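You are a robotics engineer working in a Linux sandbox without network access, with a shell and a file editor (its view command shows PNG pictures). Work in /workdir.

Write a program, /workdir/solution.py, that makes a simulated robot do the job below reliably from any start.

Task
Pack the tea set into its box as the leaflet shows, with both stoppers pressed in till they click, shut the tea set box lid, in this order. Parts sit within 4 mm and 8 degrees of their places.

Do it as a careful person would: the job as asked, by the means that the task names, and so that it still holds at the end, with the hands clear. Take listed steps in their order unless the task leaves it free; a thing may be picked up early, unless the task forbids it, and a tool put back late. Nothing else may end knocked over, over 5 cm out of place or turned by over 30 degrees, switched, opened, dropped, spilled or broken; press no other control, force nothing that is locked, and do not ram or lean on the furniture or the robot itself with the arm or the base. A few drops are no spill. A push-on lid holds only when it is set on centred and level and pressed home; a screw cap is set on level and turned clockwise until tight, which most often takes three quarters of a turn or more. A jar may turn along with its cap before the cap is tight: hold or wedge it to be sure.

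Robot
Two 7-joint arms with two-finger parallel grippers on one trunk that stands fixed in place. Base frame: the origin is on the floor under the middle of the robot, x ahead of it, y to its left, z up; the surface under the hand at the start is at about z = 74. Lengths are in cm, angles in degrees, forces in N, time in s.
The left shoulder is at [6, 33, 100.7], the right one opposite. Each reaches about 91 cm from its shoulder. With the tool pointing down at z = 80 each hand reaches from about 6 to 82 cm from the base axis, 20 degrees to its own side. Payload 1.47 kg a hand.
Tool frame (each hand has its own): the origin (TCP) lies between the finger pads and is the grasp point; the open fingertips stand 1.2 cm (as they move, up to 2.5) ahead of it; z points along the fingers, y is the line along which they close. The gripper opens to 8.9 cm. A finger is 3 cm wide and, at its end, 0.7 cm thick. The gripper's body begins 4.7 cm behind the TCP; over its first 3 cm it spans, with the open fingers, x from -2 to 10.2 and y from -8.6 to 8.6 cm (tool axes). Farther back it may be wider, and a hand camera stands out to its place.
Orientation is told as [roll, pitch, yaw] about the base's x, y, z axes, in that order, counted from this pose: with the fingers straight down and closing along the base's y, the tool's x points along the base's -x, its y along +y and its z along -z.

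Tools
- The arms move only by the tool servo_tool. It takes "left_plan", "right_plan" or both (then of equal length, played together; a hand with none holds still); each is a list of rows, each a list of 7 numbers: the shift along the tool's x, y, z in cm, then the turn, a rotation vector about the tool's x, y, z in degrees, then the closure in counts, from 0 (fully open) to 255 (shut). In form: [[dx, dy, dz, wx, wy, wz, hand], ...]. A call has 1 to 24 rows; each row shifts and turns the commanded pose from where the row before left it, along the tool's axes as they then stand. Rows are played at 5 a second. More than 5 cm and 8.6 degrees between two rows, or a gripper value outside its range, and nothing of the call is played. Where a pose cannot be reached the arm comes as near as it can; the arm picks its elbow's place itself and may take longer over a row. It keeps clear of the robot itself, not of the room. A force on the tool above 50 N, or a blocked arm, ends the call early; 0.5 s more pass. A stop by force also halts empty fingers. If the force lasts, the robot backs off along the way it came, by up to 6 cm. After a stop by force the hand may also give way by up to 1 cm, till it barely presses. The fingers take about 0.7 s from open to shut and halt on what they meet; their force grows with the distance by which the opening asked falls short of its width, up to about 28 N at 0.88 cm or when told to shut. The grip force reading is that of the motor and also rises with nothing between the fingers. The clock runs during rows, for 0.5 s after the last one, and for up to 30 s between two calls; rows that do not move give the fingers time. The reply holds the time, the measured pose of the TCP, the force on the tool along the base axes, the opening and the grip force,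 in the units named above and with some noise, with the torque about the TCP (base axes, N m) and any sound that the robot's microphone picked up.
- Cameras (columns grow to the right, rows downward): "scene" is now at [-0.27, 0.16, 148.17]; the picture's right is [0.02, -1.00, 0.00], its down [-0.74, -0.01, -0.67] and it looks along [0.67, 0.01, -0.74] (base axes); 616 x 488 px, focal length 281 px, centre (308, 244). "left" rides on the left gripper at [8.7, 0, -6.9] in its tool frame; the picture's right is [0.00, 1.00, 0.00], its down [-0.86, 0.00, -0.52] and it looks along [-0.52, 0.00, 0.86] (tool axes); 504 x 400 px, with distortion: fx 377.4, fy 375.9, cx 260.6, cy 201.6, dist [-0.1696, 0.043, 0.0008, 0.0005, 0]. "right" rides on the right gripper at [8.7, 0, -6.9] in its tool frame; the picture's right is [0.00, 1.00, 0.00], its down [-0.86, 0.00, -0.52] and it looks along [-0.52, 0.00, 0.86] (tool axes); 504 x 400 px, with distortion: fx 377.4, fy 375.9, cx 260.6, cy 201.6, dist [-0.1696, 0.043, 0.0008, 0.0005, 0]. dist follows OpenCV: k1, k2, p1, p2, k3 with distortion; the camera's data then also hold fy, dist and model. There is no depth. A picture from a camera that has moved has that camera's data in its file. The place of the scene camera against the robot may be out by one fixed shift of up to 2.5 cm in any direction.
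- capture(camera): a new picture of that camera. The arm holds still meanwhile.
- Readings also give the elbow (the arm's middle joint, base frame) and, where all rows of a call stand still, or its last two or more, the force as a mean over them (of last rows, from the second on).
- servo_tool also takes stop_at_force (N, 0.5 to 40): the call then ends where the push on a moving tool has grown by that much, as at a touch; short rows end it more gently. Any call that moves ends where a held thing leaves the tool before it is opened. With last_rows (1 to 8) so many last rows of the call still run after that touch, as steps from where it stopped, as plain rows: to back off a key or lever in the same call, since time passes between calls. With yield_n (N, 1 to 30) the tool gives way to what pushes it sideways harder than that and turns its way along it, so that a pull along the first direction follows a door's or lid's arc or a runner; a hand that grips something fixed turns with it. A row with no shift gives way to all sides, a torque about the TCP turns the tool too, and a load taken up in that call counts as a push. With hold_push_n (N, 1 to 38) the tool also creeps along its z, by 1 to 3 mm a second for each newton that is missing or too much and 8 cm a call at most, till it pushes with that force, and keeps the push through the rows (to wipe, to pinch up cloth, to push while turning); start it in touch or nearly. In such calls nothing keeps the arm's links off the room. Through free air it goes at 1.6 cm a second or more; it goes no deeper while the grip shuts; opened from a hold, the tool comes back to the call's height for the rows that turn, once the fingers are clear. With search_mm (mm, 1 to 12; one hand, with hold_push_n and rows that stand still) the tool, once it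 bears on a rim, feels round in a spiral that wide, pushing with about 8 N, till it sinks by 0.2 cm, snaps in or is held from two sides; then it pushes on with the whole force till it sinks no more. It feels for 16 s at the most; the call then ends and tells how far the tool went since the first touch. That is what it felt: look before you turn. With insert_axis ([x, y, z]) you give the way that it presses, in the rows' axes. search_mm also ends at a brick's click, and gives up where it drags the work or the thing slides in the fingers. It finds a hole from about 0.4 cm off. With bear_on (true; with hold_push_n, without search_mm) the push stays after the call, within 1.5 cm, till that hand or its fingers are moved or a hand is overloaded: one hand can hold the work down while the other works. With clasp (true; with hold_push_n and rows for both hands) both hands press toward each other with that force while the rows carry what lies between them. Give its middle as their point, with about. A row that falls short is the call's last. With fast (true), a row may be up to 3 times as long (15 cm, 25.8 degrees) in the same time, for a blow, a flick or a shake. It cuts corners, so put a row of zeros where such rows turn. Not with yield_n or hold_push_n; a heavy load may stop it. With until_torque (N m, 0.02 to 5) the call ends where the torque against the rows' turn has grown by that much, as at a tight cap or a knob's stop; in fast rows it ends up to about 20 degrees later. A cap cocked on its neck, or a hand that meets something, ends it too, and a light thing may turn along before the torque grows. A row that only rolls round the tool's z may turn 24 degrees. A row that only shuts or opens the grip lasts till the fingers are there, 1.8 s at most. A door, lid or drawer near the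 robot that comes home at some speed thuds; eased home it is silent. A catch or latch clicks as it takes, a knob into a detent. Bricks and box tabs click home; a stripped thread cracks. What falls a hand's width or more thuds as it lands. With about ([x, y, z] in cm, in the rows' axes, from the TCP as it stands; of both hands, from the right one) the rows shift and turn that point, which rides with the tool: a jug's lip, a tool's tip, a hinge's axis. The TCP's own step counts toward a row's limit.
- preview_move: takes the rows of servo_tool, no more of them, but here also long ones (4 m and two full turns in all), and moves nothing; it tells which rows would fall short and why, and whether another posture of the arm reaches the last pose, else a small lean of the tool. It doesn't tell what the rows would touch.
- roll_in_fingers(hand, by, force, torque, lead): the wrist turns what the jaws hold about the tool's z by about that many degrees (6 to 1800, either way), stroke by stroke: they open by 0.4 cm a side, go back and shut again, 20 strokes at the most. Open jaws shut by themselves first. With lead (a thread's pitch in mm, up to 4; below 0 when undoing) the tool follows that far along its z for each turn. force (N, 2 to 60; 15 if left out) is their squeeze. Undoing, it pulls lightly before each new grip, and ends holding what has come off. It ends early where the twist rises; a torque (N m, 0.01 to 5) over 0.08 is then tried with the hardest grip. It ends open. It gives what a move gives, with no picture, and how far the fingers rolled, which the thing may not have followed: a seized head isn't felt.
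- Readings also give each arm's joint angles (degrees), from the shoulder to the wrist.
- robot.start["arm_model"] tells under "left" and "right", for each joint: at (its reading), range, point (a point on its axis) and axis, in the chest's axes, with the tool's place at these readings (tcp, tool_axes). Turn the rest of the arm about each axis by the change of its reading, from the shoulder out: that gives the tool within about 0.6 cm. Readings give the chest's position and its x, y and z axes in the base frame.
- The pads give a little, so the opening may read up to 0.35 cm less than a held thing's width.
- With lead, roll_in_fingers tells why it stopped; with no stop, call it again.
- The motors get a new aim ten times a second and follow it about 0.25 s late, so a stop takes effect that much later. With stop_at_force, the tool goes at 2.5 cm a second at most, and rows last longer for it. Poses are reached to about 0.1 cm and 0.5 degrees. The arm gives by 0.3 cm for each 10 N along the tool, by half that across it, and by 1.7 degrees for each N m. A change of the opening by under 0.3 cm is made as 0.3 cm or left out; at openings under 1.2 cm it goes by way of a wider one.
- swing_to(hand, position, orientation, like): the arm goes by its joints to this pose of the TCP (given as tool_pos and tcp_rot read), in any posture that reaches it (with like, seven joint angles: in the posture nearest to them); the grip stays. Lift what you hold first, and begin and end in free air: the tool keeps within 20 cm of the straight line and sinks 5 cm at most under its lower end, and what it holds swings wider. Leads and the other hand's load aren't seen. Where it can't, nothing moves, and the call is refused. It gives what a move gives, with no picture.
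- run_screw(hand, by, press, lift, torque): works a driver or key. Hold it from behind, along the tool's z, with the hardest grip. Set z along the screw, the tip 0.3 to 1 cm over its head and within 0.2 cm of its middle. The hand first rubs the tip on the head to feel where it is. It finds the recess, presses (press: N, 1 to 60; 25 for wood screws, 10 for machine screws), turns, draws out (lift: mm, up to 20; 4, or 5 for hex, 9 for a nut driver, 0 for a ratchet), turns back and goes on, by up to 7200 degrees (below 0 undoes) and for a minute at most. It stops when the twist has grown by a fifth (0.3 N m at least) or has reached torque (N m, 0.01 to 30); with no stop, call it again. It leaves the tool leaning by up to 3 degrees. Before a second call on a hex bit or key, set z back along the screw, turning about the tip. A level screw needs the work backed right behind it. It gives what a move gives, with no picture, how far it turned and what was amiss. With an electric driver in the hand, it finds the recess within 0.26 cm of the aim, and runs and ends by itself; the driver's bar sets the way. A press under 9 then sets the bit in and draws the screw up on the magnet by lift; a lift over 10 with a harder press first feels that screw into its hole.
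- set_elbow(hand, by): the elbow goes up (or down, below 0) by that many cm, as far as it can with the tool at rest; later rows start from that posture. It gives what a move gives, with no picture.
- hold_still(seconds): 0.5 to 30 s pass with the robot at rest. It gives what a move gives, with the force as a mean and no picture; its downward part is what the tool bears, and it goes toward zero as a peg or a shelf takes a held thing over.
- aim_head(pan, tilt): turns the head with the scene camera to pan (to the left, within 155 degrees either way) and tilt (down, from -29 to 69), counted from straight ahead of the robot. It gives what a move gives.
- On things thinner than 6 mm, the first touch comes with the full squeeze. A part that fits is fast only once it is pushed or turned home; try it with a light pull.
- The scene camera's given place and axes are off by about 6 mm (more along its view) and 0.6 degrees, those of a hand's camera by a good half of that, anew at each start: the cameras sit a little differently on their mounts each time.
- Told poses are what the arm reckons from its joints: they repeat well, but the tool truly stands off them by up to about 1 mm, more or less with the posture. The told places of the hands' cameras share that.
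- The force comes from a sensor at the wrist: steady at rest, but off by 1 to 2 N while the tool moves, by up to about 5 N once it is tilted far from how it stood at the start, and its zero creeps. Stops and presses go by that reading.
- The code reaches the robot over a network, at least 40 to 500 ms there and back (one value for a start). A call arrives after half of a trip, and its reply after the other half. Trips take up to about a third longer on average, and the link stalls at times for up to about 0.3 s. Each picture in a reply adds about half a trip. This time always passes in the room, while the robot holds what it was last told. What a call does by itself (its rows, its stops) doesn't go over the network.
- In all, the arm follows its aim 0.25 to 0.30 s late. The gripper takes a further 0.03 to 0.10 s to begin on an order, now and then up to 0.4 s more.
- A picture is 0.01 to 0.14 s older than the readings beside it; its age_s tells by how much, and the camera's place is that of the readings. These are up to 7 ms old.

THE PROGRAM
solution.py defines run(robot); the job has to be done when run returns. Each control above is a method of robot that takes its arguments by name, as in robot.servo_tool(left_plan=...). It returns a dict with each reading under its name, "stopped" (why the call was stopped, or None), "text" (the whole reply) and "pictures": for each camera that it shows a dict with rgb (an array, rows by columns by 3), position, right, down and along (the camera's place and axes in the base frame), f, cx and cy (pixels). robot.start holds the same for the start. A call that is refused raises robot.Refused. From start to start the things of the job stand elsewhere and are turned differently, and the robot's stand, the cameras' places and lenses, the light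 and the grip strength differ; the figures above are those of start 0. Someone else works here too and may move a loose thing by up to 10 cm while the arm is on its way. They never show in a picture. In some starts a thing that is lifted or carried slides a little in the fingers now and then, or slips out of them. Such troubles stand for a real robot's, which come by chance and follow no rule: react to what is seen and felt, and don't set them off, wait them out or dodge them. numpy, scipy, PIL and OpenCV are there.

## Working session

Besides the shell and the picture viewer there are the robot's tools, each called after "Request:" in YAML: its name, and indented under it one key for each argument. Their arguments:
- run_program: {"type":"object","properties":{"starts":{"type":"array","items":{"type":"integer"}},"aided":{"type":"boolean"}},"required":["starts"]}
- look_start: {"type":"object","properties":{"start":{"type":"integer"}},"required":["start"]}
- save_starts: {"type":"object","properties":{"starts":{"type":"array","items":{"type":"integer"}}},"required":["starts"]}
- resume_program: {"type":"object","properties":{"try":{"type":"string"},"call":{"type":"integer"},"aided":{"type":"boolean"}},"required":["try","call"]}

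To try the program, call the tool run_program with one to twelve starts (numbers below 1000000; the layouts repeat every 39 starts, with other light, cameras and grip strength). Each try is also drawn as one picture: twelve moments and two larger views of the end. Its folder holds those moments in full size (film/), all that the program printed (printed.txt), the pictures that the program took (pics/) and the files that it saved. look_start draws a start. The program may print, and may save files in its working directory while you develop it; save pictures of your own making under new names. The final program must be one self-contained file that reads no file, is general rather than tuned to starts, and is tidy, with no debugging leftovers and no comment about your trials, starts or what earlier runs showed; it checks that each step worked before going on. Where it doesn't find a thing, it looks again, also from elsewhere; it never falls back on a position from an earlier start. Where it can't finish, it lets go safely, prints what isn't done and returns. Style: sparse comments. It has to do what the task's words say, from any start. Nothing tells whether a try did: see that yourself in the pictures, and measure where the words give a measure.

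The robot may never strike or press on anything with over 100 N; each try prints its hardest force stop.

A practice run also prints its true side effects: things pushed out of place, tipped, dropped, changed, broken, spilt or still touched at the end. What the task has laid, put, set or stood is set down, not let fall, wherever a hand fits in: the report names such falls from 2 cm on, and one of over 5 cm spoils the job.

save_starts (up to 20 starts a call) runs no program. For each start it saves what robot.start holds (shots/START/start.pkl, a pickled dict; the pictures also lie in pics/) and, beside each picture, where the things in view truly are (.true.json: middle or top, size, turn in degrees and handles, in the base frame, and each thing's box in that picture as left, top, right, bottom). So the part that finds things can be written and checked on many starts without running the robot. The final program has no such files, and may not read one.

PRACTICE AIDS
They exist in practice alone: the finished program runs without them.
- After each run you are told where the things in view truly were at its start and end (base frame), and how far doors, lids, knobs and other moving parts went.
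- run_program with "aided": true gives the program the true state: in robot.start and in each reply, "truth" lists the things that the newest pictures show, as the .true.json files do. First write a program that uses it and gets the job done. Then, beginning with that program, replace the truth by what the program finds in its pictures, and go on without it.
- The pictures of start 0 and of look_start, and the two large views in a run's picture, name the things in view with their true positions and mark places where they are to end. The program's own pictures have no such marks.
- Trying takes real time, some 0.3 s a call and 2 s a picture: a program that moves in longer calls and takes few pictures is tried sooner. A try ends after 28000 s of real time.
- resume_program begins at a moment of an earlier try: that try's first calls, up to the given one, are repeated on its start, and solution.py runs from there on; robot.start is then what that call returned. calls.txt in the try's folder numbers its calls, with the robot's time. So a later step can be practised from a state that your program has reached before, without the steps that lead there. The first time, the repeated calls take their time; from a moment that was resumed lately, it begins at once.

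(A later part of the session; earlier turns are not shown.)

View /workdir/dev/v.png

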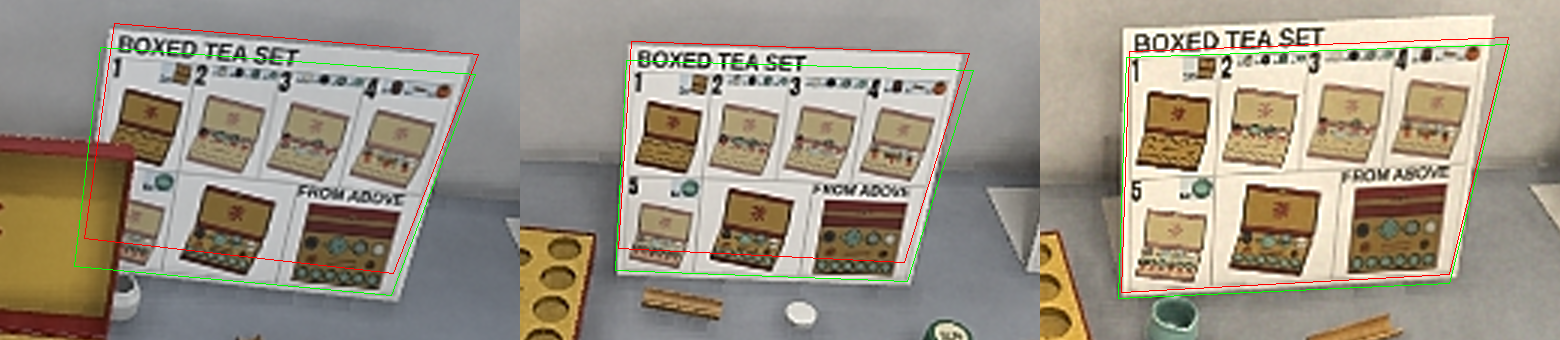

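```bash
cd /workdir/dev; cat > /tmp/o.py <<'E'
import sys;sys.path.insert(0,'/workdir/dev')
from load import *
from data import *
for s in (8,10,15,21,23,31,32,34):
    p=[o for o in survey(s)[0] if o[1]=='scene'][0][3]
    T=layout(s);v=View(p);v=View(p,np.median(v.tone[...,:2],(0,1)));B,q=find_box(v)
    v.pose[:2,3]+=T[0]['centre'][:2]-B[:2,3]
    lt=[t for t in T if t['name']=='leaflet'][0];res=[]
    w,d,h=LEAFLET
    for r in np.arange(0,10,.5):
        edges=outline([(-w,-d,0),(w,-d,0),(w,r,h),(-w,r,h)],2)
        options=np.r_[lt['centre'][:2],lt['yaw']]+grid(*[np.arange(-2,2.1,.5)]*3)
        px,n=on_screen(v,edges,np.array([frame((x,y,74),a) for x,y,a in options]))
        i,o=v.sample(px-1.5*n),v.sample(px+1.5*n);sc=np.nan_to_num(np.clip(i[...,2]-o[...,2],-.05,.2)*(norm(i[...,:2])<.15)).mean(1)
        res.append((sc.max(),r,*(options[sc.argmax()]-np.r_[lt['centre'][:2],lt['yaw']])))
    print(s,np.array(max(res)))
E
python3 /tmp/o.py
```

```text
8 [ 0.2  6.5  0.5 -1.   0. ]
10 [ 0.17  5.5   0.5   0.   -2.  ]
15 [ 0.2  6.5 -1.  -1.5 -1.5]
21 [ 0.2  5.   0.5  0.  -0.5]
23 [ 0.17  5.   -0.5  -1.    0.5 ]
31 [ 0.2  5.5 -1.   0.  -0.5]
32 [ 0.15  7.    1.   -2.    0.5 ]
34 [ 0.17  6.   -0.5   0.    0.  ]
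```

```bash
cd /workdir; python3 - <<'E'
p='/workdir/src/a_models.py';s=open(p).read()
s=s.replace("LEAFLET = (21, 9.65, 26.5)      # half its width, half its depth, its height\n","LEAFLET = np.array([(-21, -9.65, 0), (21, -9.65, 0), (21, 5.7, 26.5), (-21, 5.7, 26.5)])     # its printed face\n")
s=s.replace("import itertools\nfrom dataclasses","import copy\nimport itertools\nfrom collections import Counter\nfrom dataclasses").replace("from scipy.sparse.csgraph import dijkstra\n","")
s=s.replace("(0, 20, -20, 40, -40, 180, 160, -160, 140, -140))","range(0, 360, 15))")
s=s.replace("askew: tuple = None         # allowed headings of the grip against its x axis","askew: tuple = range(0, 360, 15)    # allowed headings of the grip against its x axis")
s=s.replace("""pitcher_marks(), 360,
               range(0, 360, 15))""","""pitcher_marks(), 360,
               [a + b for a in (0, 180) for b in range(-45, 46, 15)])""")
s=s.replace("(0, 15, -15, 30, -30, 180, 165, -165, 150, -150), [(-4.6","[a + b for a in (0, 180) for b in range(-30, 31, 15)], [(-4.6")
s=s.replace("""        self.marks = NO_EDGES if self.marks is None else self.marks
""","""        self.marks = NO_EDGES if self.marks is None else self.marks
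        self.columns = np.array([(0, self.radius, 0, self.height), *self.lobes])
        self.hull = np.vstack([circle(r, z, 8, (x, 0)) for x, r, *ends in self.columns for z in ends] + [(0, 0, 0)])
        self.gape = min(self.width + 1.2, OPEN)
""")
s=s.replace("SIDES = {'left': 1, 'right': -1}\n","SIDES = {'left': 1, 'right': -1}\nOPEN = 8.88\n\n\nclass Mishap(Exception):\n    \"\"\"A step did not work out.\"\"\"\n")
s=s.replace("""    seat: Seat = None

    @property""","""    seat: Seat = None
    doubt: int = 0              # pictures that should have shown it and did not

    @property""")
open(p,'w').write(s)
p='/workdir/src/d_scene.py';s=open(p).read()
s=s.replace("""    width, depth, height = LEAFLET
    edges = outline([(-width, -depth, 0), (width, -depth, 0), (width, 0, height), (-width, 0, height)], 2)
    best = np.array([back - depth - 2.5, box[1, 3], -90])
    for steps in ((np.arange(-4, 4.1),""","""    edges = outline(LEAFLET, 2)
    best = np.array([back - 13, box[1, 3], -90])
    for steps in ((np.arange(-5, 4.1),""").replace("origin under its ridge, y toward","with its y toward")
s=s.replace("""        paper = np.maximum(inside[..., 2], view.sample(pixels - 3.5 * normals)[..., 2])
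        step = np.clip(paper - outside[..., 2], -0.05, 0.12)""","""        step = np.clip(inside[..., 2] - outside[..., 2], -0.05, 0.2)""").replace("2 * normals","1.5 * normals")
open(p,'w').write(s)
p='/workdir/src/b_arm.py';s=open(p).read()
s=s.replace("OPEN = 8.88\n","")
s+='''

class Arm:
    def __init__(self, robot, side):
        self.robot, self.side, self.reading = robot, side, robot.start
        self.chain = Chain(robot.start, side)
        self.home = np.array([28, 48 * SIDES[side], 112, 10 * SIDES[side], 10.0])
        self.opening, self.load = OPEN, None
        self.eye, self.balance, self.view = np.zeros(6), np.zeros(2), None

    def read(self, name):
        return np.array(self.reading[f'{self.side}_{name}'], float)

    @property
    def pose(self):
        T = frame(self.read('tool_pos'))
        T[:3, :3] = Rotation.from_euler('xyz', self.read('tcp_rot'), degrees=True).as_matrix() @ DOWN
        return T

    @property
    def state(self):
        T = self.pose
        return self.chain.unwound([*T[:3, 3], bearing(T[:2, 1]) + 90, np.degrees(np.arctan2(T[2, 0], -T[2, 2]))])

    def balls(self):
        links, radii = self.chain.balls(np.radians(self.read('joint angles'))[None])
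        hand = np.r_[BODY_BALLS, [(0, y, -3, 4) for y in (-3, 3)]]
        return np.r_[np.c_[links[0], radii], np.c_[apply(self.pose, hand[:, :3]), hand[:, 3]]]

    def swing(self, state):
        T = tool_frame(state)
        self.reading = self.robot.swing_to(
            hand=self.side, position=T[:3, 3].tolist(), like=np.degrees(self.chain.solve(state[None])[0][0]).tolist(),
            orientation=Rotation.from_matrix(T[:3, :3] @ DOWN).as_euler('xyz', degrees=True).tolist())

    def play(self, rows, **options):
        closure = float(np.clip(255 * (1 - self.opening / OPEN), 0, 255))
        plan = [[*map(float, row), closure] for row in rows]
        self.reading = self.robot.servo_tool(**{f'{self.side}_plan': plan}, **options)

    def follow(self, states, **options):
        """Move through the states. Gives the reason if the move was stopped."""
        for first in range(0, len(states), 24):
            rows, here = [], self.pose
            for goal in tool_frame(states[first:first + 24]):
                step = inverse(here) @ goal
                row = np.r_[step[:3, 3], Rotation.from_matrix(step[:3, :3]).as_rotvec(degrees=True)]
                rows.append(row / max(1, norm(row[:3]) / 4.9, norm(row[3:]) / 8.5))
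                here = here @ frame(rows[-1][:3], rows[-1][3:])
            self.play(rows, **options)
            if self.reading['stopped']:
                return self.reading['stopped']
        return None

    def line(self, goal, step=1.5, **options):
        return self.follow(between(self.state, self.chain.unwound(goal), step, 4), **options)

    def grip(self, opening):
        if abs(opening - self.opening) > 0.01:
            self.opening = opening
            self.play(np.zeros((1, 6)))

    def heard(self, sound):
        return any(line.startswith('heard') and sound in line for line in self.reading['text'].splitlines())

    def look(self):
        view = View(self.robot.capture(camera=self.side)['pictures'][self.side], self.balance)
        view.mount(self.eye)
        balls = finger_balls(float(self.read('opening')))
        view.cover_balls(apply(self.pose, balls[:, :3]), balls[:, 3] + 0.4)
        self.view = view
        return view
'''
open(p,'w').write(s)
p='/workdir/src/c_vision.py';s=open(p).read()
s=s.replace("""    @property
    def position(self):""","""    def but(self, **changes):
        other = copy.copy(self)
        other.__dict__.update(changes)
        return other

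    @property
    def position(self):""")
open(p,'w').write(s)
E
cat > src/e_world.py <<'E'


# ---------------------------------------------------------------- what is known of the table

class World:
    SHAPE = (100, 150)
    CORNER = np.array([15, -75])

    def __init__(self):
        self.box, self.angle, self.parts = frame(), LID_OPEN, []
        self.cells = grid(*map(np.arange, self.SHAPE), [TABLE]) + [*self.CORNER, 0]
        self.seen = np.zeros(len(self.cells))
        self.bare, self.tinted = np.zeros((2, len(self.cells)), bool)
        self.clutter = np.full(self.SHAPE, 99.0)

    def furnish(self, scene):
        self.front, self.left = find_table(scene, self.box)
        back = self.front + TABLE_DEPTH
        self.leaflet = find_leaflet(scene, self.box, back)
        # The strip beyond the leaflet, where other leaflets stand, is kept clear as well.
        along = (-22, 90) if self.leaflet[1, 3] < self.box[1, 3] else (-90, 22)
        self.standing = [cuboid(self.leaflet @ frame(LEAFLET[0] * [0, 1, 0], (-30, 0, 0)), along, (-0.7, 20), (0, 31.5))]
        self.room = [cuboid(frame(), (self.front, back), (-150, self.left), (0, TABLE)),
                     cuboid(frame(), (back - 1, 200), (-200, 200), (0, 250))]

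    def solids(self):
        return box_solids(self.box, self.angle) + self.standing

    def on_table(self, points, margin=0.0):
        """Whether points lie on the open table, off the box and the leaflet."""
        local, behind = apply(inverse(self.box), points), apply(inverse(self.leaflet), points)
        return ((points[..., 0] > self.front + margin) & (points[..., 0] < self.front + TABLE_DEPTH - 4)
                & (points[..., 1] < self.left - margin) & (points[..., 1] > self.box[1, 3] - 62)
                & ((np.abs(local[..., 0]) > HALF_X + margin) | (np.abs(local[..., 1]) > HALF_Y + margin))
                & ((np.abs(behind[..., 0]) > 21) | (behind[..., 1] < -9 - margin)))

    def loose(self, kind=None):
        return [part for part in self.parts if part.seat is None and kind in (None, part.kind)]

    def filling(self, seat):
        return next((part for part in self.parts if part.seat is seat), None)

    def missing(self):
        return Counter(seat.kind for seat in SEATS) - Counter(part.kind for part in self.parts)

    def seat_pose(self, seat):
        host = next((s for s in SEATS if s.kind is seat.host), None)
        return (self.seat_pose(host) if host else self.box) @ frame(seat.at)

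    def set_box(self, box):
        for part in self.parts:
            if part.seat:
                part.pose = box @ inverse(self.box) @ part.pose
        self.box = box

    def gaps(self, centres, radii, ignore=None, others=None):
        """For each set of balls, its least distance from anything in the room."""
        rim = [cuboid(self.box, x, y, (0, RIM)) for x, y in (
            ((-HALF_X, HALF_X), (-HALF_Y, 0.4 - HALF_Y)), ((-HALF_X, 0.4 - HALF_X), (-HALF_Y, HALF_Y)),
            ((HALF_X - 0.4, HALF_X), (-HALF_Y, HALF_Y)))]
        gap = np.full(centres.shape[:-1], 99.0)
        for planes in self.solids() + self.room + rim:
            d = np.maximum(centres @ planes[:, :3].T - planes[:, 3], 0)
            gap = np.minimum(gap, np.einsum('...i,...i', d, d))
        gap = np.sqrt(gap)
        low = centres[..., 2] - radii < TABLE + 15
        points = centres[low]
        index = np.clip((points[:, :2] - self.CORNER).round().astype(int), 0, np.subtract(self.SHAPE, 1))
        near = np.hypot(self.clutter[tuple(index.T)], np.maximum(points[:, 2] - TABLE - 4.6, 0))
        for part in self.parts:
            for x, r, _, top in part.kind.columns if part is not ignore else ():
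                d = points - apply(part.pose, (x, 0, top))
                near = np.minimum(near, np.hypot(np.maximum(np.hypot(d[:, 0], d[:, 1]) - r, 0), np.maximum(d[:, 2], 0)))
        gap[low] = np.minimum(gap[low], near)
        for ball in () if others is None else others:
            d = centres - ball[:3]
            gap = np.minimum(gap, np.sqrt(np.einsum('...i,...i', d, d)) - ball[3])
        return (gap - radii).min(-1)

    def in_view(self, view, cells):
        """Whether a part at each of these places would show well."""
        shown = view.depth(cells) < 48
        for offset in circle(2.2, 1.5, 4):
            shown[shown] = view.shows(cells[shown] + offset)
        return shown

    def note(self, view):
        """Enter what a picture shows: the parts on the table, and where it is bare or cluttered."""
        found = []
        for options, share, kind in detect(view):
            at = options[kind][1][:3, 3]
            if self.on_table(at, 0.5):
                part = min(self.loose(), key=lambda p: norm(p.at - at), default=None)
                if part is None or norm(part.at - at) > 2.5:
                    part = Part(kind, options[kind][1])
                    self.parts.append(part)
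                self.update(part, view, options, share)
                found.append(part)
        for part in self.loose():
            if part not in found and self.on_table(part.at) and self.in_view(view, part.at[None])[0]:
                part.doubt += likeness(view, part.kind, part.pose)[0] < 0.2 and view.scale(part.at) > 0.4 * part.weight
        self.parts = [part for part in self.parts if part.doubt < 1]
        self.seen += self.in_view(view, self.cells)
        tint = norm(view.sample(view.project(self.cells))[:, :2])
        shown = view.shows(self.cells) & self.on_table(self.cells, 1)
        self.bare |= shown & (tint < 0.07)
        self.tinted |= shown & (tint > 0.14)
        self.map_clutter()

    def update(self, part, view, options, share):
        weight = share**2 * float(view.scale(part.at))
        for kind, (score, _) in options.items():
            part.votes[kind] = part.votes.get(kind, 0) + score * weight**2
        kind = max(part.votes, key=part.votes.get)
        if kind not in options:
            return
        pose = options[kind][1]
        if kind is not part.kind or norm(pose[:3, 3] - part.at) > 1.2:
            part.kind, part.weight, part.turn_weight = kind, 0, 0
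        if weight > 0.8 * part.weight:
            part.pose, part.weight = frame(pose[:3, 3], yaw_of(pose if kind is SCOOP else part.pose)), weight
        if len(kind.marks):
            turned, clarity = turn_of(view, kind, pose)
            if clarity * weight > part.turn_weight:
                part.pose, part.turn_weight = frame(part.at, yaw_of(turned)), clarity * weight

    def map_clutter(self):
        for part in self.loose():
            for x, r, _, top in part.kind.columns:
                self.tinted &= norm((self.cells - apply(part.pose, (x, 0, 0)))[:, :2]) > r + 1 + 0.7 * top
        taken = ndimage.binary_opening((self.tinted & ~self.bare).reshape(self.SHAPE), np.ones((3, 3)))
        if taken.any():
            self.clutter = np.maximum(ndimage.distance_transform_edt(~taken) - 1, 0)
        else:
            self.clutter = np.full(self.SHAPE, 99.0)

    def forget(self, part, radius):
        """The part is not where it was: the table around has to be looked at again."""
        if part in self.parts:
            self.parts.remove(part)
        self.seen[norm((self.cells - part.at)[:, :2]) < radius] = -1

    def free_spots(self, kind, part):
        """Places on the table with room for this kind, the roomiest and nearest first."""
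        free = self.bare & self.on_table(self.cells, 1) & (self.seen > 0)
        for other in self.parts:
            for x, r, _, _ in other.kind.columns if other is not part else ():
                free &= norm((self.cells - apply(other.pose, (x, 0, 0)))[:, :2]) > r
        local = apply(inverse(self.box), self.cells)
        free &= (np.abs(local[:, 0]) > HALF_X + 3) | (local[:, 1] < -HALF_Y - 3) | (local[:, 1] > 30)
        room = ndimage.distance_transform_edt(free.reshape(self.SHAPE)).ravel() - np.abs(kind.hull[:, 0]).max()
        cost = 0.25 * np.maximum(self.cells[:, 0] - 55, 0) + 0.03 * norm(self.cells - part.at) - np.minimum(room, 4)
        spots = []
        for i in np.flatnonzero(room > 1.5)[np.argsort(cost[room > 1.5])]:
            if len(spots) < 14 and all(norm(self.cells[i] - spot) > 9 for spot in spots):
                spots.append(self.cells[i])
        return spots
E
cat > src/f_plan.py <<'E'


# ---------------------------------------------------------------- planning

HOVER = 4.0
TILTS = np.array([0, 12, 24, 36, 48, 60, -12.0])


def hand_balls(opening, load):
    """The hand with what it holds, and with the leeway that each of its pieces needs."""
    balls = np.r_[finger_balls(opening), BODY_BALLS]
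    balls[:, 3] += np.clip(0.12 * (-1 - balls[:, 2]), 0, 1)
    return np.r_[balls, np.c_[apply(load.pose, load.kind.hull), np.full(len(load.kind.hull), 0.05)]] if load else balls


def grip_state(kind, pose, heading, tilt):
    """Tool states at which the pads bear on the part at the height of its contact."""
    s, c = np.abs(sin(tilt)) + 1e-6, cos(tilt)
    h = np.maximum(kind.contact - kind.tips, 1.2 * s)
    x = np.minimum(h / (2 * s) - 1.5, 0) * np.sign(tilt)
    z = tip_ahead(kind.width) - np.where(h < 3 * s, h / 2, h - 1.5 * s) / c
    states = np.c_[np.zeros((len(tilt), 3)), heading, tilt]
    R = tool_frame(states)
    return shifted(states, apply(pose, (0, 0, kind.contact)) - R[:, :3, 0] * x[:, None] - R[:, :3, 2] * z[:, None])


@dataclass
class Way:
    """How one arm takes a part and where it brings it."""
    cost: float
    arm: Arm
    take: np.ndarray
    put: np.ndarray
    short: float                # how far over its place the part has to be let go


class Planner:
    def __init__(self, world, arms):
        self.world, self.arms = world, arms
        self.holder = None      # the arm that holds the lid
        self.random = np.random.default_rng(0)

    def room(self, arm, states, opening, load=None, ignore=None, least=0.0):
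        """The clearance at each state, negative where it collides or is out of reach."""
        balls = hand_balls(opening, load)
        others = self.holder.balls() + [0, 0, 0, 1.5] if self.holder not in (None, arm) else np.zeros((0, 4))
        trunk = [(x, y, z, 8) for x, y in ((6, 33), (6, -33), (2, 0)) for z in (78, 88, 98)]
        centres = apply(tool_frame(states), balls[:, :3])
        gap = self.world.gaps(centres, balls[:, 3], ignore, np.r_[others, trunk] if centres[..., 0].min() < 22 else others)
        free = np.flatnonzero(gap > least)
        if len(free):
            q, reached = arm.chain.solve(states[free])
            links = self.world.gaps(*arm.chain.balls(q), others=others)
            gap[free] = np.where(reached, np.minimum(gap[free], links - 1), -1)
        return gap

    def route(self, arm, goal, opening):
        """States from where the arm is to the goal, by two free waypoints at most."""
        ends = np.array([arm.state, arm.chain.unwound(goal)])
        slack = np.maximum(self.room(arm, ends, opening, arm.load), -0.5) - 0.1

        def needed(states):
            away = np.array([norm((states - end) * [1, 1, 1, 0.1, 0.1]) for end in ends])
            return np.minimum((slack[:, None] + 0.1 * away).min(0), 1.0)

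        def free(a, b):
            states = between(a, b, 1.5, 4)
            least = needed(states)
            return (self.room(arm, states, opening, arm.load, least=least) > least).all()

        if norm(ends[1] - ends[0]) < 3 or (arm.load is None and free(*ends)):
            return self.paced(arm, ends, opening)
        for count in (150, 500):
            nodes = self.waypoints(ends, count, arm.load is not None)
            nodes = np.r_[ends, nodes[self.room(arm, nodes, opening, arm.load) > needed(nodes)]]
            length = norm((nodes[:, None] - nodes) * [1, 1, 1, 0.05, 0.1])
            if arm.load:
                height = np.maximum(nodes[:, 2] - ends[0, 2] - 1, 0)
                length *= 1 + 0.1 * (height[:, None] + height)
            length += 6 * (length > 0)
            cost, known = length[0][:, None] + length + length[1], {}
            while len(known) < 3 * count and np.isfinite(cost.min()):
                i, j = np.unravel_index(cost.argmin(), cost.shape)
                for edge, blocked in (((0, i), i), ((j, 1), (slice(None), j)), ((i, j), (i, j))):
                    if edge not in known:
                        known[edge] = edge[0] == edge[1] or free(*nodes[list(edge)])
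                    if not known[edge]:
                        cost[blocked] = np.inf
                        break
                else:
                    return self.paced(arm, nodes[list(dict.fromkeys((0, i, j, 1)))], opening)
        raise Mishap('no free way for the hand')

    def waypoints(self, ends, count, level):
        share = self.random.random((count, 1))
        turned = np.clip(share + self.random.normal(0, 0.6, (count, 1)), 0, 1)
        nodes = ends[0] + np.c_[share, share, share, turned, turned] * (ends[1] - ends[0])
        noise = self.random.normal(size=(count, 5)) * self.random.choice([3, 8, 18], (count, 1))
        noise[:, 2] = np.abs(noise[:, 2]) * self.random.choice([0.2, 1.3], count)
        nodes += noise * [1, 1, 1, 2, 0 if level else 1]
        near = [move for end in ends for d in (1.5, 3, 5, 9, 15, 24, 34) for move in (shifted(end, UP * d), backed_off(end, d))]
        return np.r_[nodes, near]

    def paced(self, arm, corners, opening):
        """Rows along the corners, the shorter the less room there is."""
        path = []
        for a, b in zip(corners, corners[1:]):
            states = between(a, b, 0.75, 1.4)
            gap = ndimage.minimum_filter1d(self.room(arm, states, opening, arm.load), 9)
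            i = 0
            while i < len(states) - 1:
                i = min(i + int(np.clip(2 + gap[i], 3, 4 if arm.load else 6)), len(states) - 1)
                path.append(states[i])
            path.append(b)
        return np.array(path)

    def grips(self, arm, kind, pose, part, may_drop):
        """For each heading and tilt: the tool state, its cost, and how far it has to stay above."""
        options = grid(list(kind.askew), TILTS)
        states = arm.chain.unwound(grip_state(kind, pose, yaw_of(pose) + options[:, 0], options[:, 1]))
        clear, short = np.full(len(states), 2.0), np.zeros(len(states))
        for height in (HOVER, 2.5, 1.2, 0.6, 0.3, 0):
            alive = np.flatnonzero((clear > 0.08) & (short == 0))
            if len(alive):
                gap = self.room(arm, shifted(states[alive], UP * height), kind.gape, ignore=part)
                stop = (gap <= 0.08) & (height < 0.5) & may_drop
                short[alive[stop]] = height + 0.3
                clear[alive[~stop]] = np.minimum(clear[alive[~stop]], gap[~stop] + (0.5 if height < 1 < gap.max() + 9 and 0 else 0))
        wrist = norm(backed_off(states, 24.7)[:, :3] - arm.chain.shoulder)
        twist = np.abs(states[:, 3] - arm.chain.azimuth(states))
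        cost = (0.025 * np.abs(options[:, 1]) + 2 * short - clear + 0.08 * np.maximum(wrist - 58, 0)
                + 0.02 * np.maximum(twist - 130, 0))
        shape = (-1, len(TILTS))
        return states.reshape(*shape, 5), np.where(clear > 0.08, cost, np.inf).reshape(shape), short.reshape(shape)

    def way(self, part, target, arms, pressed=False):
        """The best way to bring the part to the target pose in one grip, or None."""
        kind, ways = part.kind, []
        askew = np.array(kind.askew)
        mismatch = np.where(wrap(askew[:, None] - askew, kind.period or 15) == 0, 0, np.inf)
        for arm in arms:
            takes, taking, _ = self.grips(arm, kind, part.pose, part, False)
            if np.isfinite(taking).any():
                puts, putting, short = self.grips(arm, kind, target, part, not pressed)
                away = np.abs(takes - arm.state)
                taking += 0.002 * away[..., 3] + 0.3 * (away[..., 3:].max(-1) > 8) + 0.4 * (norm(arm.state - arm.home) < 5)
                cost = taking[:, None] + putting + mismatch[..., None] + 0.003 * np.abs(takes[:, None, :, 3] - puts[..., 3])
                a, b, t = np.unravel_index(cost.argmin(), cost.shape)
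                if np.isfinite(cost[a, b, t]):
                    ways.append(Way(cost[a, b, t], arm, takes[a, t], puts[b, t], short[b, t]))
        return min(ways, key=lambda way: way.cost, default=None)

    def can_take(self, part, arms):
        return any(np.isfinite(self.grips(arm, part.kind, part.pose, part, False)[1]).any() for arm in arms)

    def tab_states(self, grips, angle):
        """Tool states for grips (heading, tilt at shut, tilt at open, place on the pad) on the lid's tab."""
        tilt = grips[:, 1] + (grips[:, 2] - grips[:, 1]) * angle / LID_OPEN
        states = np.c_[np.zeros((len(grips), 3)), yaw_of(self.world.box) + grips[:, 0], tilt]
        R = tool_frame(states)
        return shifted(states, apply(lid_frame(self.world.box, angle), (0, 23.55, 0.3))
                       - R[:, :3, 0] * grips[:, 3:] - R[:, :3, 2] * (tip_ahead(TAB_WIDTH) - 0.5))

    def tab_grip(self, arm, lowest):
        """The best grip with which this arm can lead the lid down to the lowest angle, and its cost."""
        tilts = (-15, 0, 15, 30, 45, 60, 72)
        grips = grid((90, -90), tilts, tilts, (-0.95, -0.5, 0, 0.5, 0.95))
        cost = 0.02 * np.abs(grips[:, 1] - grips[:, 2]) + 0.5 * np.abs(grips[:, 3])
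        clear, before = np.ones(len(grips)), self.world.angle
        for angle in np.linspace(before, lowest, 9):
            alive = np.flatnonzero(clear > 0.1)
            if len(alive):
                self.world.angle = angle
                states = arm.chain.unwound(self.tab_states(grips[alive], angle))
                clear[alive] = np.minimum(clear[alive], self.room(arm, states, TAB_WIDTH + 1.4))
                cost[alive] += 0.01 * np.maximum(norm(backed_off(states, 24.7)[:, :3] - arm.chain.shoulder) - 58, 0)
        self.world.angle = before
        cost = np.where(clear > 0.1, cost - 2 * np.minimum(clear, 0.5), np.inf)
        return cost.min(), grips[cost.argmin()][None]
E
sed -i 's/gap\[~stop\] + (0.5 if height < 1 < gap.max() + 9 and 0 else 0))/gap[~stop])/' src/f_plan.py
cat > dev/tplan.py <<'E'
from load import *
from data import *
import time,pickle,sys
NAME={'pet':'tea pet','rest':'lid rest'};K={k.name:k for k in KINDS}
class Fake:
    def __init__(s,st): s.start=st
def put(arm,state):
    T=tool_frame(state);r=dict(arm.reading);r[arm.side+'_tool_pos']=T[:3,3];r[arm.side+'_tcp_rot']=Rotation.from_matrix(T[:3,:3]@DOWN).as_euler('xyz',degrees=True)
    r[arm.side+'_joint angles']=np.degrees(arm.chain.solve(np.array(state)[None])[0][0]);arm.reading=r
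def setup(s):
    st=pickle.load(open(f'/workdir/shots/{s}/start.pkl','rb'));arms=[Arm(Fake(st),h) for h in SIDES]
    for a in arms: put(a,a.home)
    box,P=parts(s);w=World();v=View(st['pictures']['scene'] if s not in STARTS else [o for o in survey(s)[0] if o[1]=='scene'][0][3]);B,_=find_box(v)
    w.box=frame([*box['centre'][:2],74],box['yaw']);v.pose[:2,3]+=w.box[:2,3]-B[:2,3];w.furnish(v)
    if s not in STARTS and not -50<w.leaflet[1,3]-w.box[1,3]<-32:
        import sol_all;f=sol_all.find_leaflet;sol_all.find_leaflet=lambda *a:frame((w.front+58,w.box[1,3]-43,74),-90);w.furnish(v);sol_all.find_leaflet=f
    w.parts=[Part(K[NAME.get(k,k)],frame([*t['centre'][:2],74],t['yaw'] if K[NAME.get(k,k)].period else 0)) for k,t in P]
    return w,arms,Planner(w,arms)
if __name__=='__main__':
  for s in map(int,sys.argv[1:]) if sys.argv[1:] else range(39):
    w,arms,pl=setup(s);t0=time.time();out=[]
    for seat in SEATS:
        ps=w.loose(seat.kind) or [Part(seat.kind,frame((40,0,90)))]
        T=w.seat_pose(seat);ws=[(pl.way(p,T,arms,'stopper' in seat.kind.name),p) for p in ps[:]];ok=[x for x in ws if x[0]]
        if ok: wy,p=min(ok,key=lambda x:x[0].cost);out.append('%s%d%s'%(wy.arm.side[0],wy.take[4],"'" if wy.short else ''))
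        else:
            p=ps[0];can=pl.can_take(p,arms);cp=any(np.isfinite(pl.grips(a,seat.kind,T,p,True)[1]).any() for a in arms)
            out.append('[%s:%s]'%(seat.kind.name,('' if can else 'NOTAKE')+('' if cp else 'NOPUT') or 'stage'))
        p.pose=T;p.seat=seat
        if p not in w.parts: w.parts.append(p)
    g=[pl.tab_grip(a,0) for a in arms];c,gr=min(g,key=lambda x:x[0])
    print(s,' '.join(out),'lid',*['%.1f'%x[0] for x in g],gr[0],'%.0fs'%(time.time()-t0))
E
cd dev; python3 tscene.py | cut -c1-90; python3 tplan.py
```

```text
0 [ 92.  -37.4] -94  [33.  47.1] 59.0 0.5s
7 [ 85.2 -34.4] -94  [29.2 51.1] 56.0 0.5s
27 [ 77.8 -33.3] -92  [18.8 52.2] 59.0 0.4s
8 [ 82.6 -39. ] -90 (array([ 1., -1.]), 0) [23.1 41.5] 59.5 0.4s
10 [ 92.8 -30.3] -93 (array([ 0.5, -0.2]), -2) [33.3 52.2] 59.5 0.4s
12 [ 89.3 -46.7] -92 (array([-0.5, -0.3]), 0) [33.8 36.3] 55.5 0.4s
15 [ 83.9 -43.2] -88 (array([-0.5, -1.5]), -2) [27.4 47.8] 56.5 0.4s
19 [ 88.1 -41. ] -92 (array([ 2.1, -2.6]), 2) [28.6 47.5] 59.5 0.4s
21 [ 81.8 -35.9] -90 (array([-0.2,  0.1]), 0) [23.8 46.6] 58.0 0.4s
23 [ 79.4 -26.8] -92 (array([-1.4, -0.5]), 0) [23.4 51.7] 56.0 0.4s
31 [ 80.9 -23. ] -91 (array([-1.1, -0.1]), 0) [28.4 56.5] 52.5 0.4s
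32 [ 94.  -29.5] -94 (array([ 1.8, -1.1]), -2) [33. 52.] 61.0 0.4s
33 [ 93.7 -51.6] -92 (array([ 0.8, -0.9]), -2) [37.7 37.4] 56.0 0.4s
34 [ 86.2 -22.9] -93 (array([-0.3, -0.2]), 0) [28.2 56.1] 58.0 0.4s
25 [ 96.5 -41. ] -92  [38.  47.5] 58.5 0.4s
0 r0 l24 r12 l0 r12 l0 r12 [pot lid:NOTAKE] r0 r0 l0' l0 l0 l0 l0 r0 r0 lid -0.1 0.1 [90.   15.   15.    0.95] 10s
1 r0 l0 r0 [pot:stage] r0 l0 r0 l0 r0 r0 l12' l0 l0 r0 l0 r0 r0 lid -0.2 -0.3 [90.   15.   15.    0.95] 10s
2 r0 l0 r0 l0 r0 l0 r0 l0 r0 r0 l0' l0 r0 r0 l0 l0 l-12 lid -0.2 -0.3 [90.   15.   15.    0.95] 9s
3 r12 l12 [pitcher:stage] [pot:NOTAKE] r12 l12 r12 l12 r12 [scoop:NOTAKE] l12' l12 l0 l12 r12 r12 r12 lid inf inf [ 90.   -15.   -15.    -0.95] 7s
4 r12 l0 r12 l36' r12 l12 r12 l36 r12 r36 l12' l12 l0 r12 r0 r0 l12 lid inf 0.2 [90.  45.  45.   0.5] 8s
5 r12 l12 r12 l12 r12 l12 r12 l0 r12 [scoop:NOTAKE] l0' l0 l0 l12 r12 r0 r0 lid 0.1 inf [90.  45.  45.   0.5] 8s
6 r0 l0 r0 [pot:NOTAKE] r0 l0 r0 l0 r0 r0 l0' l0 l0 r0 l0 r0 r0 lid 0.1 0.1 [90.  45.  45.   0.5] 9s
7 [white caddy:stage] l0 l12 l12 [white stopper:NOTAKE] [black stopper:NOTAKE] r0 l12 l12 r12 l12' r12 r12 l0 l48 l60' [cup:NOTAKE] lid inf inf [ 90.   -15.   -15.    -0.95] 5s
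8 l12 l0 r12 l0 r24 l48 r12 [pot lid:NOTAKE] r12 r0 l0' r0 r12 r0 r12 l12 [cup:stage] lid inf 0.3 [90.  45.  45.   0.5] 9s
9 r0 l0 l12 l12 l12 l0 r12 l0 r12 r0 l0' l0 l0 l0 l0 r0 [cup:NOTAKE] lid -0.2 inf [90.   15.   15.    0.95] 8s
10 r0 l12 r-12 l0 r12 l-12 r12 l0 r0 [scoop:stage] [tea pet:NOTAKE] l0 l0 l0 r0 r0 r0 lid -0.2 0.1 [90.   15.   15.    0.95] 9s
11 r0 l0 r12 l0 r12 l12 r12 l-12 r12 r-12 l12' l0 l0 l0 l0 r0 r0 lid 0.2 inf [90.  45.  45.   0.5] 9s
12 r0 [black caddy:NOTAKE] r0 l0 r0 l12 r0 r0 r0 r0 l0' l0 l0 r0 r0 r0 r0 lid 0.1 -0.1 [90.   15.   15.    0.95] 9s
13 r12 l12 r0 l0 r12 l12 r12 l12 r0 r0 l0' l0 l0 r0 r0 r0 r0 lid 0.1 0.1 [90.  45.  45.   0.5] 10s
14 r12 l12 r-12 [pot:NOTAKE] l12 l12 r12 l12 r12 [scoop:NOTAKE] l0' l0 l0 l0 l0 l0 r0 lid 0.0 inf [90.  45.  45.   0.5] 9s
15 [white caddy:stage] l0 l24 [pot:stage] l24 l0 r48 l0 l24 r24 [tea pet:NOTAKE] l0 l12 r12 l24 l24 l48 lid inf inf [ 90.   -15.   -15.    -0.95] 10s
16 r0 l0 [pitcher:NOTAKE] l-12 r0 l0 r0 l0 r0 r0 l0' l0 l0 r0 l0 r0 r0 lid -0.1 -0.2 [-90.   -15.   -15.    -0.95] 12s
17 r12 l0 r0 l0 r12 l0 r12 l12 r12 r0 l0' l0 l0 l0 r0 r0 r0 lid 0.1 0.3 [90.  45.  45.   0.5] 10s
18 r12 l0 l24 l-12 r12 l12 l24 l12 r12 r12 l12' l0 l0 l0 l12 r0 r0 lid 0.3 inf [90.  45.  45.   0.5] 11s
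19 r0 l12 [pitcher:NOTAKE] l0 r0 l12 r12 l0 [lid rest:NOTAKE] r0 l12' l12 l12 l0 l12 r-12 [cup:NOTAKE] lid -0.0 inf [90.   15.   15.    0.95] 7s
20 r0 l12 [pitcher:stage] l24' r0 l12 r12 l12 r12 r0 l12' l12 l12 l0 r12 r12 r60 lid -0.1 0.9 [90.   15.   15.    0.95] 8s
21 r0 l-12 r-12 l12 r0 l0 r0 l0 r0 r0 l0' l0 r0 r0 r0 l-12 l36 lid -0.3 -0.1 [90.   15.   15.    0.95] 10s
22 r0 l0 r0 l0 r0 l0 r0 [pot lid:NOTAKE] r0 r0 l0' r0 l0 r0 r0 l0 l-12 lid -0.1 -0.3 [90.   15.   15.    0.95] 9s
23 [white caddy:NOTAKE] l0 [pitcher:NOTAKE] l0 r0 l0 r0 l0 r0 r0 l0' l0 l0 r0 r0 l-12 l60 lid -0.3 -0.1 [90.   15.   15.    0.95] 10s
24 r0 l12 r0 l0 r12 l12 r12 l0 r12 r0 l0' l0 l0 r12 r0 r-12 r0 lid 0.2 0.2 [90.  45.  45.   0.5] 11s
25 r12 l0 r0 l24' r12 l12 r12 l12 r0 [scoop:NOTAKE] l0' l0 l0 r12 l12 r12 r48 lid 0.1 0.2 [90.  45.  45.   0.5] 8s
26 r12 l12 r-12 l24' r12 l12 r12 l24 r12 r12 l12' l12 l0 l12 r12 r0 r0 lid inf inf [ 90.   -15.   -15.    -0.95] 10s
27 r0 l0 [pitcher:NOTAKE] l0 r0 l0 r0 l0 r0 r0 l0' l0 r0 r0 r-12 l-12 [cup:NOTAKE] lid -0.3 -0.2 [90.   15.   15.    0.95] 9s
28 r0 l0 r0 l0 r0 l0 r0 l0 r0 r0 l-12' l0 l0 r0 l0 r0 r0 lid -0.1 -0.3 [90.   15.   15.    0.95] 11s
29 r0 l0 r0 l12 r0 l0 r0 l48 r0 r0 l0' l0 l0 r0 l0 r0 r0 lid -0.1 -0.2 [90.   15.   15.    0.95] 12s
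30 r0 l0 r0 l0 r12 l12 r12 l0 r0 [scoop:NOTAKE] l0' l0 l0 l0 r0 r0 r0 lid 0.1 0.1 [90.  45.  45.   0.5] 11s
31 l24 l24 l12 l0 l36 l60 l12 [pot lid:NOTAKE] l24 r12 l0' r0 l0 l0 l12 l12 l36 lid 0.2 inf [-90.   -15.   -15.    -0.95] 10s
32 r0 l0 [pitcher:NOTAKE] l0 r12 l0 r12 [pot lid:NOTAKE] r0 r12 l0' l0 l0 r12 r0 r0 l12 lid -0.2 0.2 [90.   15.   15.    0.95] 9s
33 r12 l12 r0 l12 r12 l12 [strainer:NOTAKE] l12 r12 r0 l12' l0 l0 l0 r0 r0 r0 lid 0.2 0.2 [90.  45.  45.   0.5] 9s
34 r12 l0 r0 l0 r0 l0 r12 l0 r0 r0 l0' l0 l0 l0 l0 r0 [cup:NOTAKE] lid -0.3 0.2 [90.   15.   15.    0.95] 9s
35 r0 l0 r-12 [pot:NOTAKE] r0 l0 r12 l0 r0 [scoop:stage] l0' l0 l0 l0 l0 r0 r0 lid -0.3 0.2 [90.   15.   15.    0.95] 11s
36 r12 l12 r-12 l0 l12 l12 r36 l60 r12 l0 l0' l0 l0 l0 l0 r0 r0 lid 0.0 inf [90.  45.  45.   0.5] 9s
37 r12 l12 r24 l12 r12 l12 r24 [pot lid:stage] r12 r24 l12' l0 l0 l0 r12 r12 r24 lid 0.2 inf [90.  45.  45.   0.5] 8s
38 r0 l12 r0 l12 r12 l12 r12 [pot lid:NOTAKE] r0 [scoop:stage] l0' l0 l0 r0 r12 r0 l24 lid 0.2 0.1 [90.  45.  45.   0.5] 9s
```

```bash
cd /workdir/dev; cat > tno.py <<'E'
from tplan import *
for s in map(int,sys.argv[1:]) if sys.argv[1:] else range(39):
    w,arms,pl=setup(s);allp=w.parts[:]
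    for p in allp:
        w.parts=[p];w.angle=108
        if pl.can_take(p,arms):
            w.parts=allp
            if not pl.can_take(p,arms): print(s,p.kind.name,'blocked by parts')
            continue
        r=[]
        for ang in (85,60,40,20,5):
            w.angle=ang;r.append(''.join(a.side[0] if pl.can_take(p,[a]) else '-' for a in arms))
        st=w.standing;w.standing=[];r.append('noleaf:'+''.join(a.side[0] if pl.can_take(p,[a]) else '-' for a in arms));w.standing=st
        print(s,p.kind.name,p.at[:2],'yaw %.0f'%yaw_of(p.pose),'uv',apply(inverse(w.box),p.at)[:2],'leaf',apply(inverse(w.leaflet),p.at)[:2],*r)
E
python3 tno.py
```

```text
0 pot lid [77.7 20.1] yaw 40 uv [-13.75  21.69] leaf [-56.2  -18.77] -- -- l- l- l- noleaf:l-
3 pot [86.  35.2] yaw -88 uv [-31.74  13.82] leaf [-75.18 -12.38] -- -- -- -- -- noleaf:--
3 scoop [ 81.9 -28.5] yaw -92 uv [32.09 14.17] leaf [-11.66 -18.7 ] -- -- -- -- -- noleaf:--
5 scoop [ 76.3 -16.6] yaw 103 uv [25.68 13.05] leaf [-17.1 -18.9] -- -- -- -- -- noleaf:--
6 pot [80.2 22.2] yaw -146 uv [-23.2  25.2] leaf [-68.54 -14.41] -- l- l- l- l- noleaf:l-
7 cup [40.4  6. ] yaw 0 uv [ 0.24 19.3 ] leaf [-36.26 -47.79] lr lr lr lr lr noleaf:lr
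8 black stopper blocked by parts
8 pot lid [64.9 18.9] yaw 172 uv [ 5.86 19.39] leaf [-57.55 -17.2 ] l- l- l- lr lr noleaf:lr
9 cup [79.5 34.6] yaw 0 uv [-18.09  24.02] leaf [-67.26  -9.24] l- l- l- l- l- noleaf:l-
10 scoop blocked by parts
10 tea pet [74.3 22.4] yaw 164 uv [-14.59  22.25] leaf [-52.61 -17.85] -- -- l- l- l- noleaf:l-
11 scoop blocked by parts
12 black caddy [81.4  8.8] yaw 0 uv [-14.96  26.34] leaf [-55.27  -9.35] l- l- l- l- lr noleaf:lr
14 pot [81.3 32.4] yaw -18 uv [-18.4  21.3] leaf [-57.97 -15.19] -- -- l- l- l- noleaf:l-
14 scoop [80.  -9.2] yaw -92 uv [23.2 20. ] leaf [-16.44 -17.94] -- -- -- -- -- noleaf:--
15 tea pet [72.3 30.3] yaw 22 uv [ 0.73 18.99] leaf [-73.78  -9.67] l- l- l- l- l- noleaf:l-
16 pitcher [ 70.6 -20.2] yaw 17 uv [19.2 20.6] leaf [-16.45 -17.26] -r -r -r -r lr noleaf:lr
19 lid rest [ 42.8 -11.7] yaw 0 uv [14.28 18.01] leaf [-25.98 -46.97] -r lr lr lr lr noleaf:lr
19 pitcher [ 62.  -15.2] yaw -123 uv [-5.15 19.83] leaf [-23.66 -27.6 ] -r lr lr lr lr noleaf:lr
19 cup [ 52.9 -14. ] yaw 0 uv [ 4.02 19.42] leaf [-24.3  -36.75] -r lr lr lr lr noleaf:lr
22 pot lid [64.  11.6] yaw -23 uv [-17.98  18.52] leaf [-60.44 -16.27] l- l- lr lr lr noleaf:lr
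23 white caddy [ 65.  -10.1] yaw 0 uv [19.64 19.26] leaf [-16.03 -15.61] -r -r lr lr lr noleaf:lr
23 pitcher [69.3 11.7] yaw 169 uv [-2.08 23.94] leaf [-38.   -12.27] -- l- lr lr lr noleaf:lr
23 cup blocked by parts
25 scoop [ 88.2 -11.7] yaw 90 uv [15.7 28.2] leaf [-28.91  -9.57] -- -- -- -- -- noleaf:--
27 pitcher [68.4  7.3] yaw -91 uv [ 2.12 24.51] leaf [-40.05 -11.51] -- l- lr lr lr noleaf:lr
27 cup [61.8 21.7] yaw 0 uv [-12.71  18.93] leaf [-54.09 -18.86] -- l- l- l- l- noleaf:l-
30 scoop [ 72.2 -27.9] yaw 77 uv [25.57 16.39] leaf [-14.1 -13.4] -- -- -- -- -- noleaf:-r
31 black stopper blocked by parts
31 pot lid [51.9 33.3] yaw 166 uv [-10.92  17.76] leaf [-55.29 -29.97] -- l- l- l- l- noleaf:l-
32 pitcher [ 73.8 -10.8] yaw 75 uv [19.8 18.8] leaf [-17.06 -21.6 ] -r -r -r lr lr noleaf:lr
32 pot lid [71.2 25.5] yaw -27 uv [-16.5  16.2] leaf [-53.04 -27.04] -- -- l- l- l- noleaf:l-
33 strainer [ 81.6 -18.8] yaw 0 uv [15.03 19.79] leaf [-32.49 -12.45] -- -- -- -r -r noleaf:-r
34 cup [75.9 27.4] yaw 0 uv [-13.3  25.2] leaf [-49.08 -13.32] l- l- l- l- l- noleaf:l-
35 pot [75.9 31.3] yaw -138 uv [-18.98  24.95] leaf [-60.42 -14.58] -- -- l- l- l- noleaf:l-
35 scoop blocked by parts
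38 pot lid blocked by parts
```

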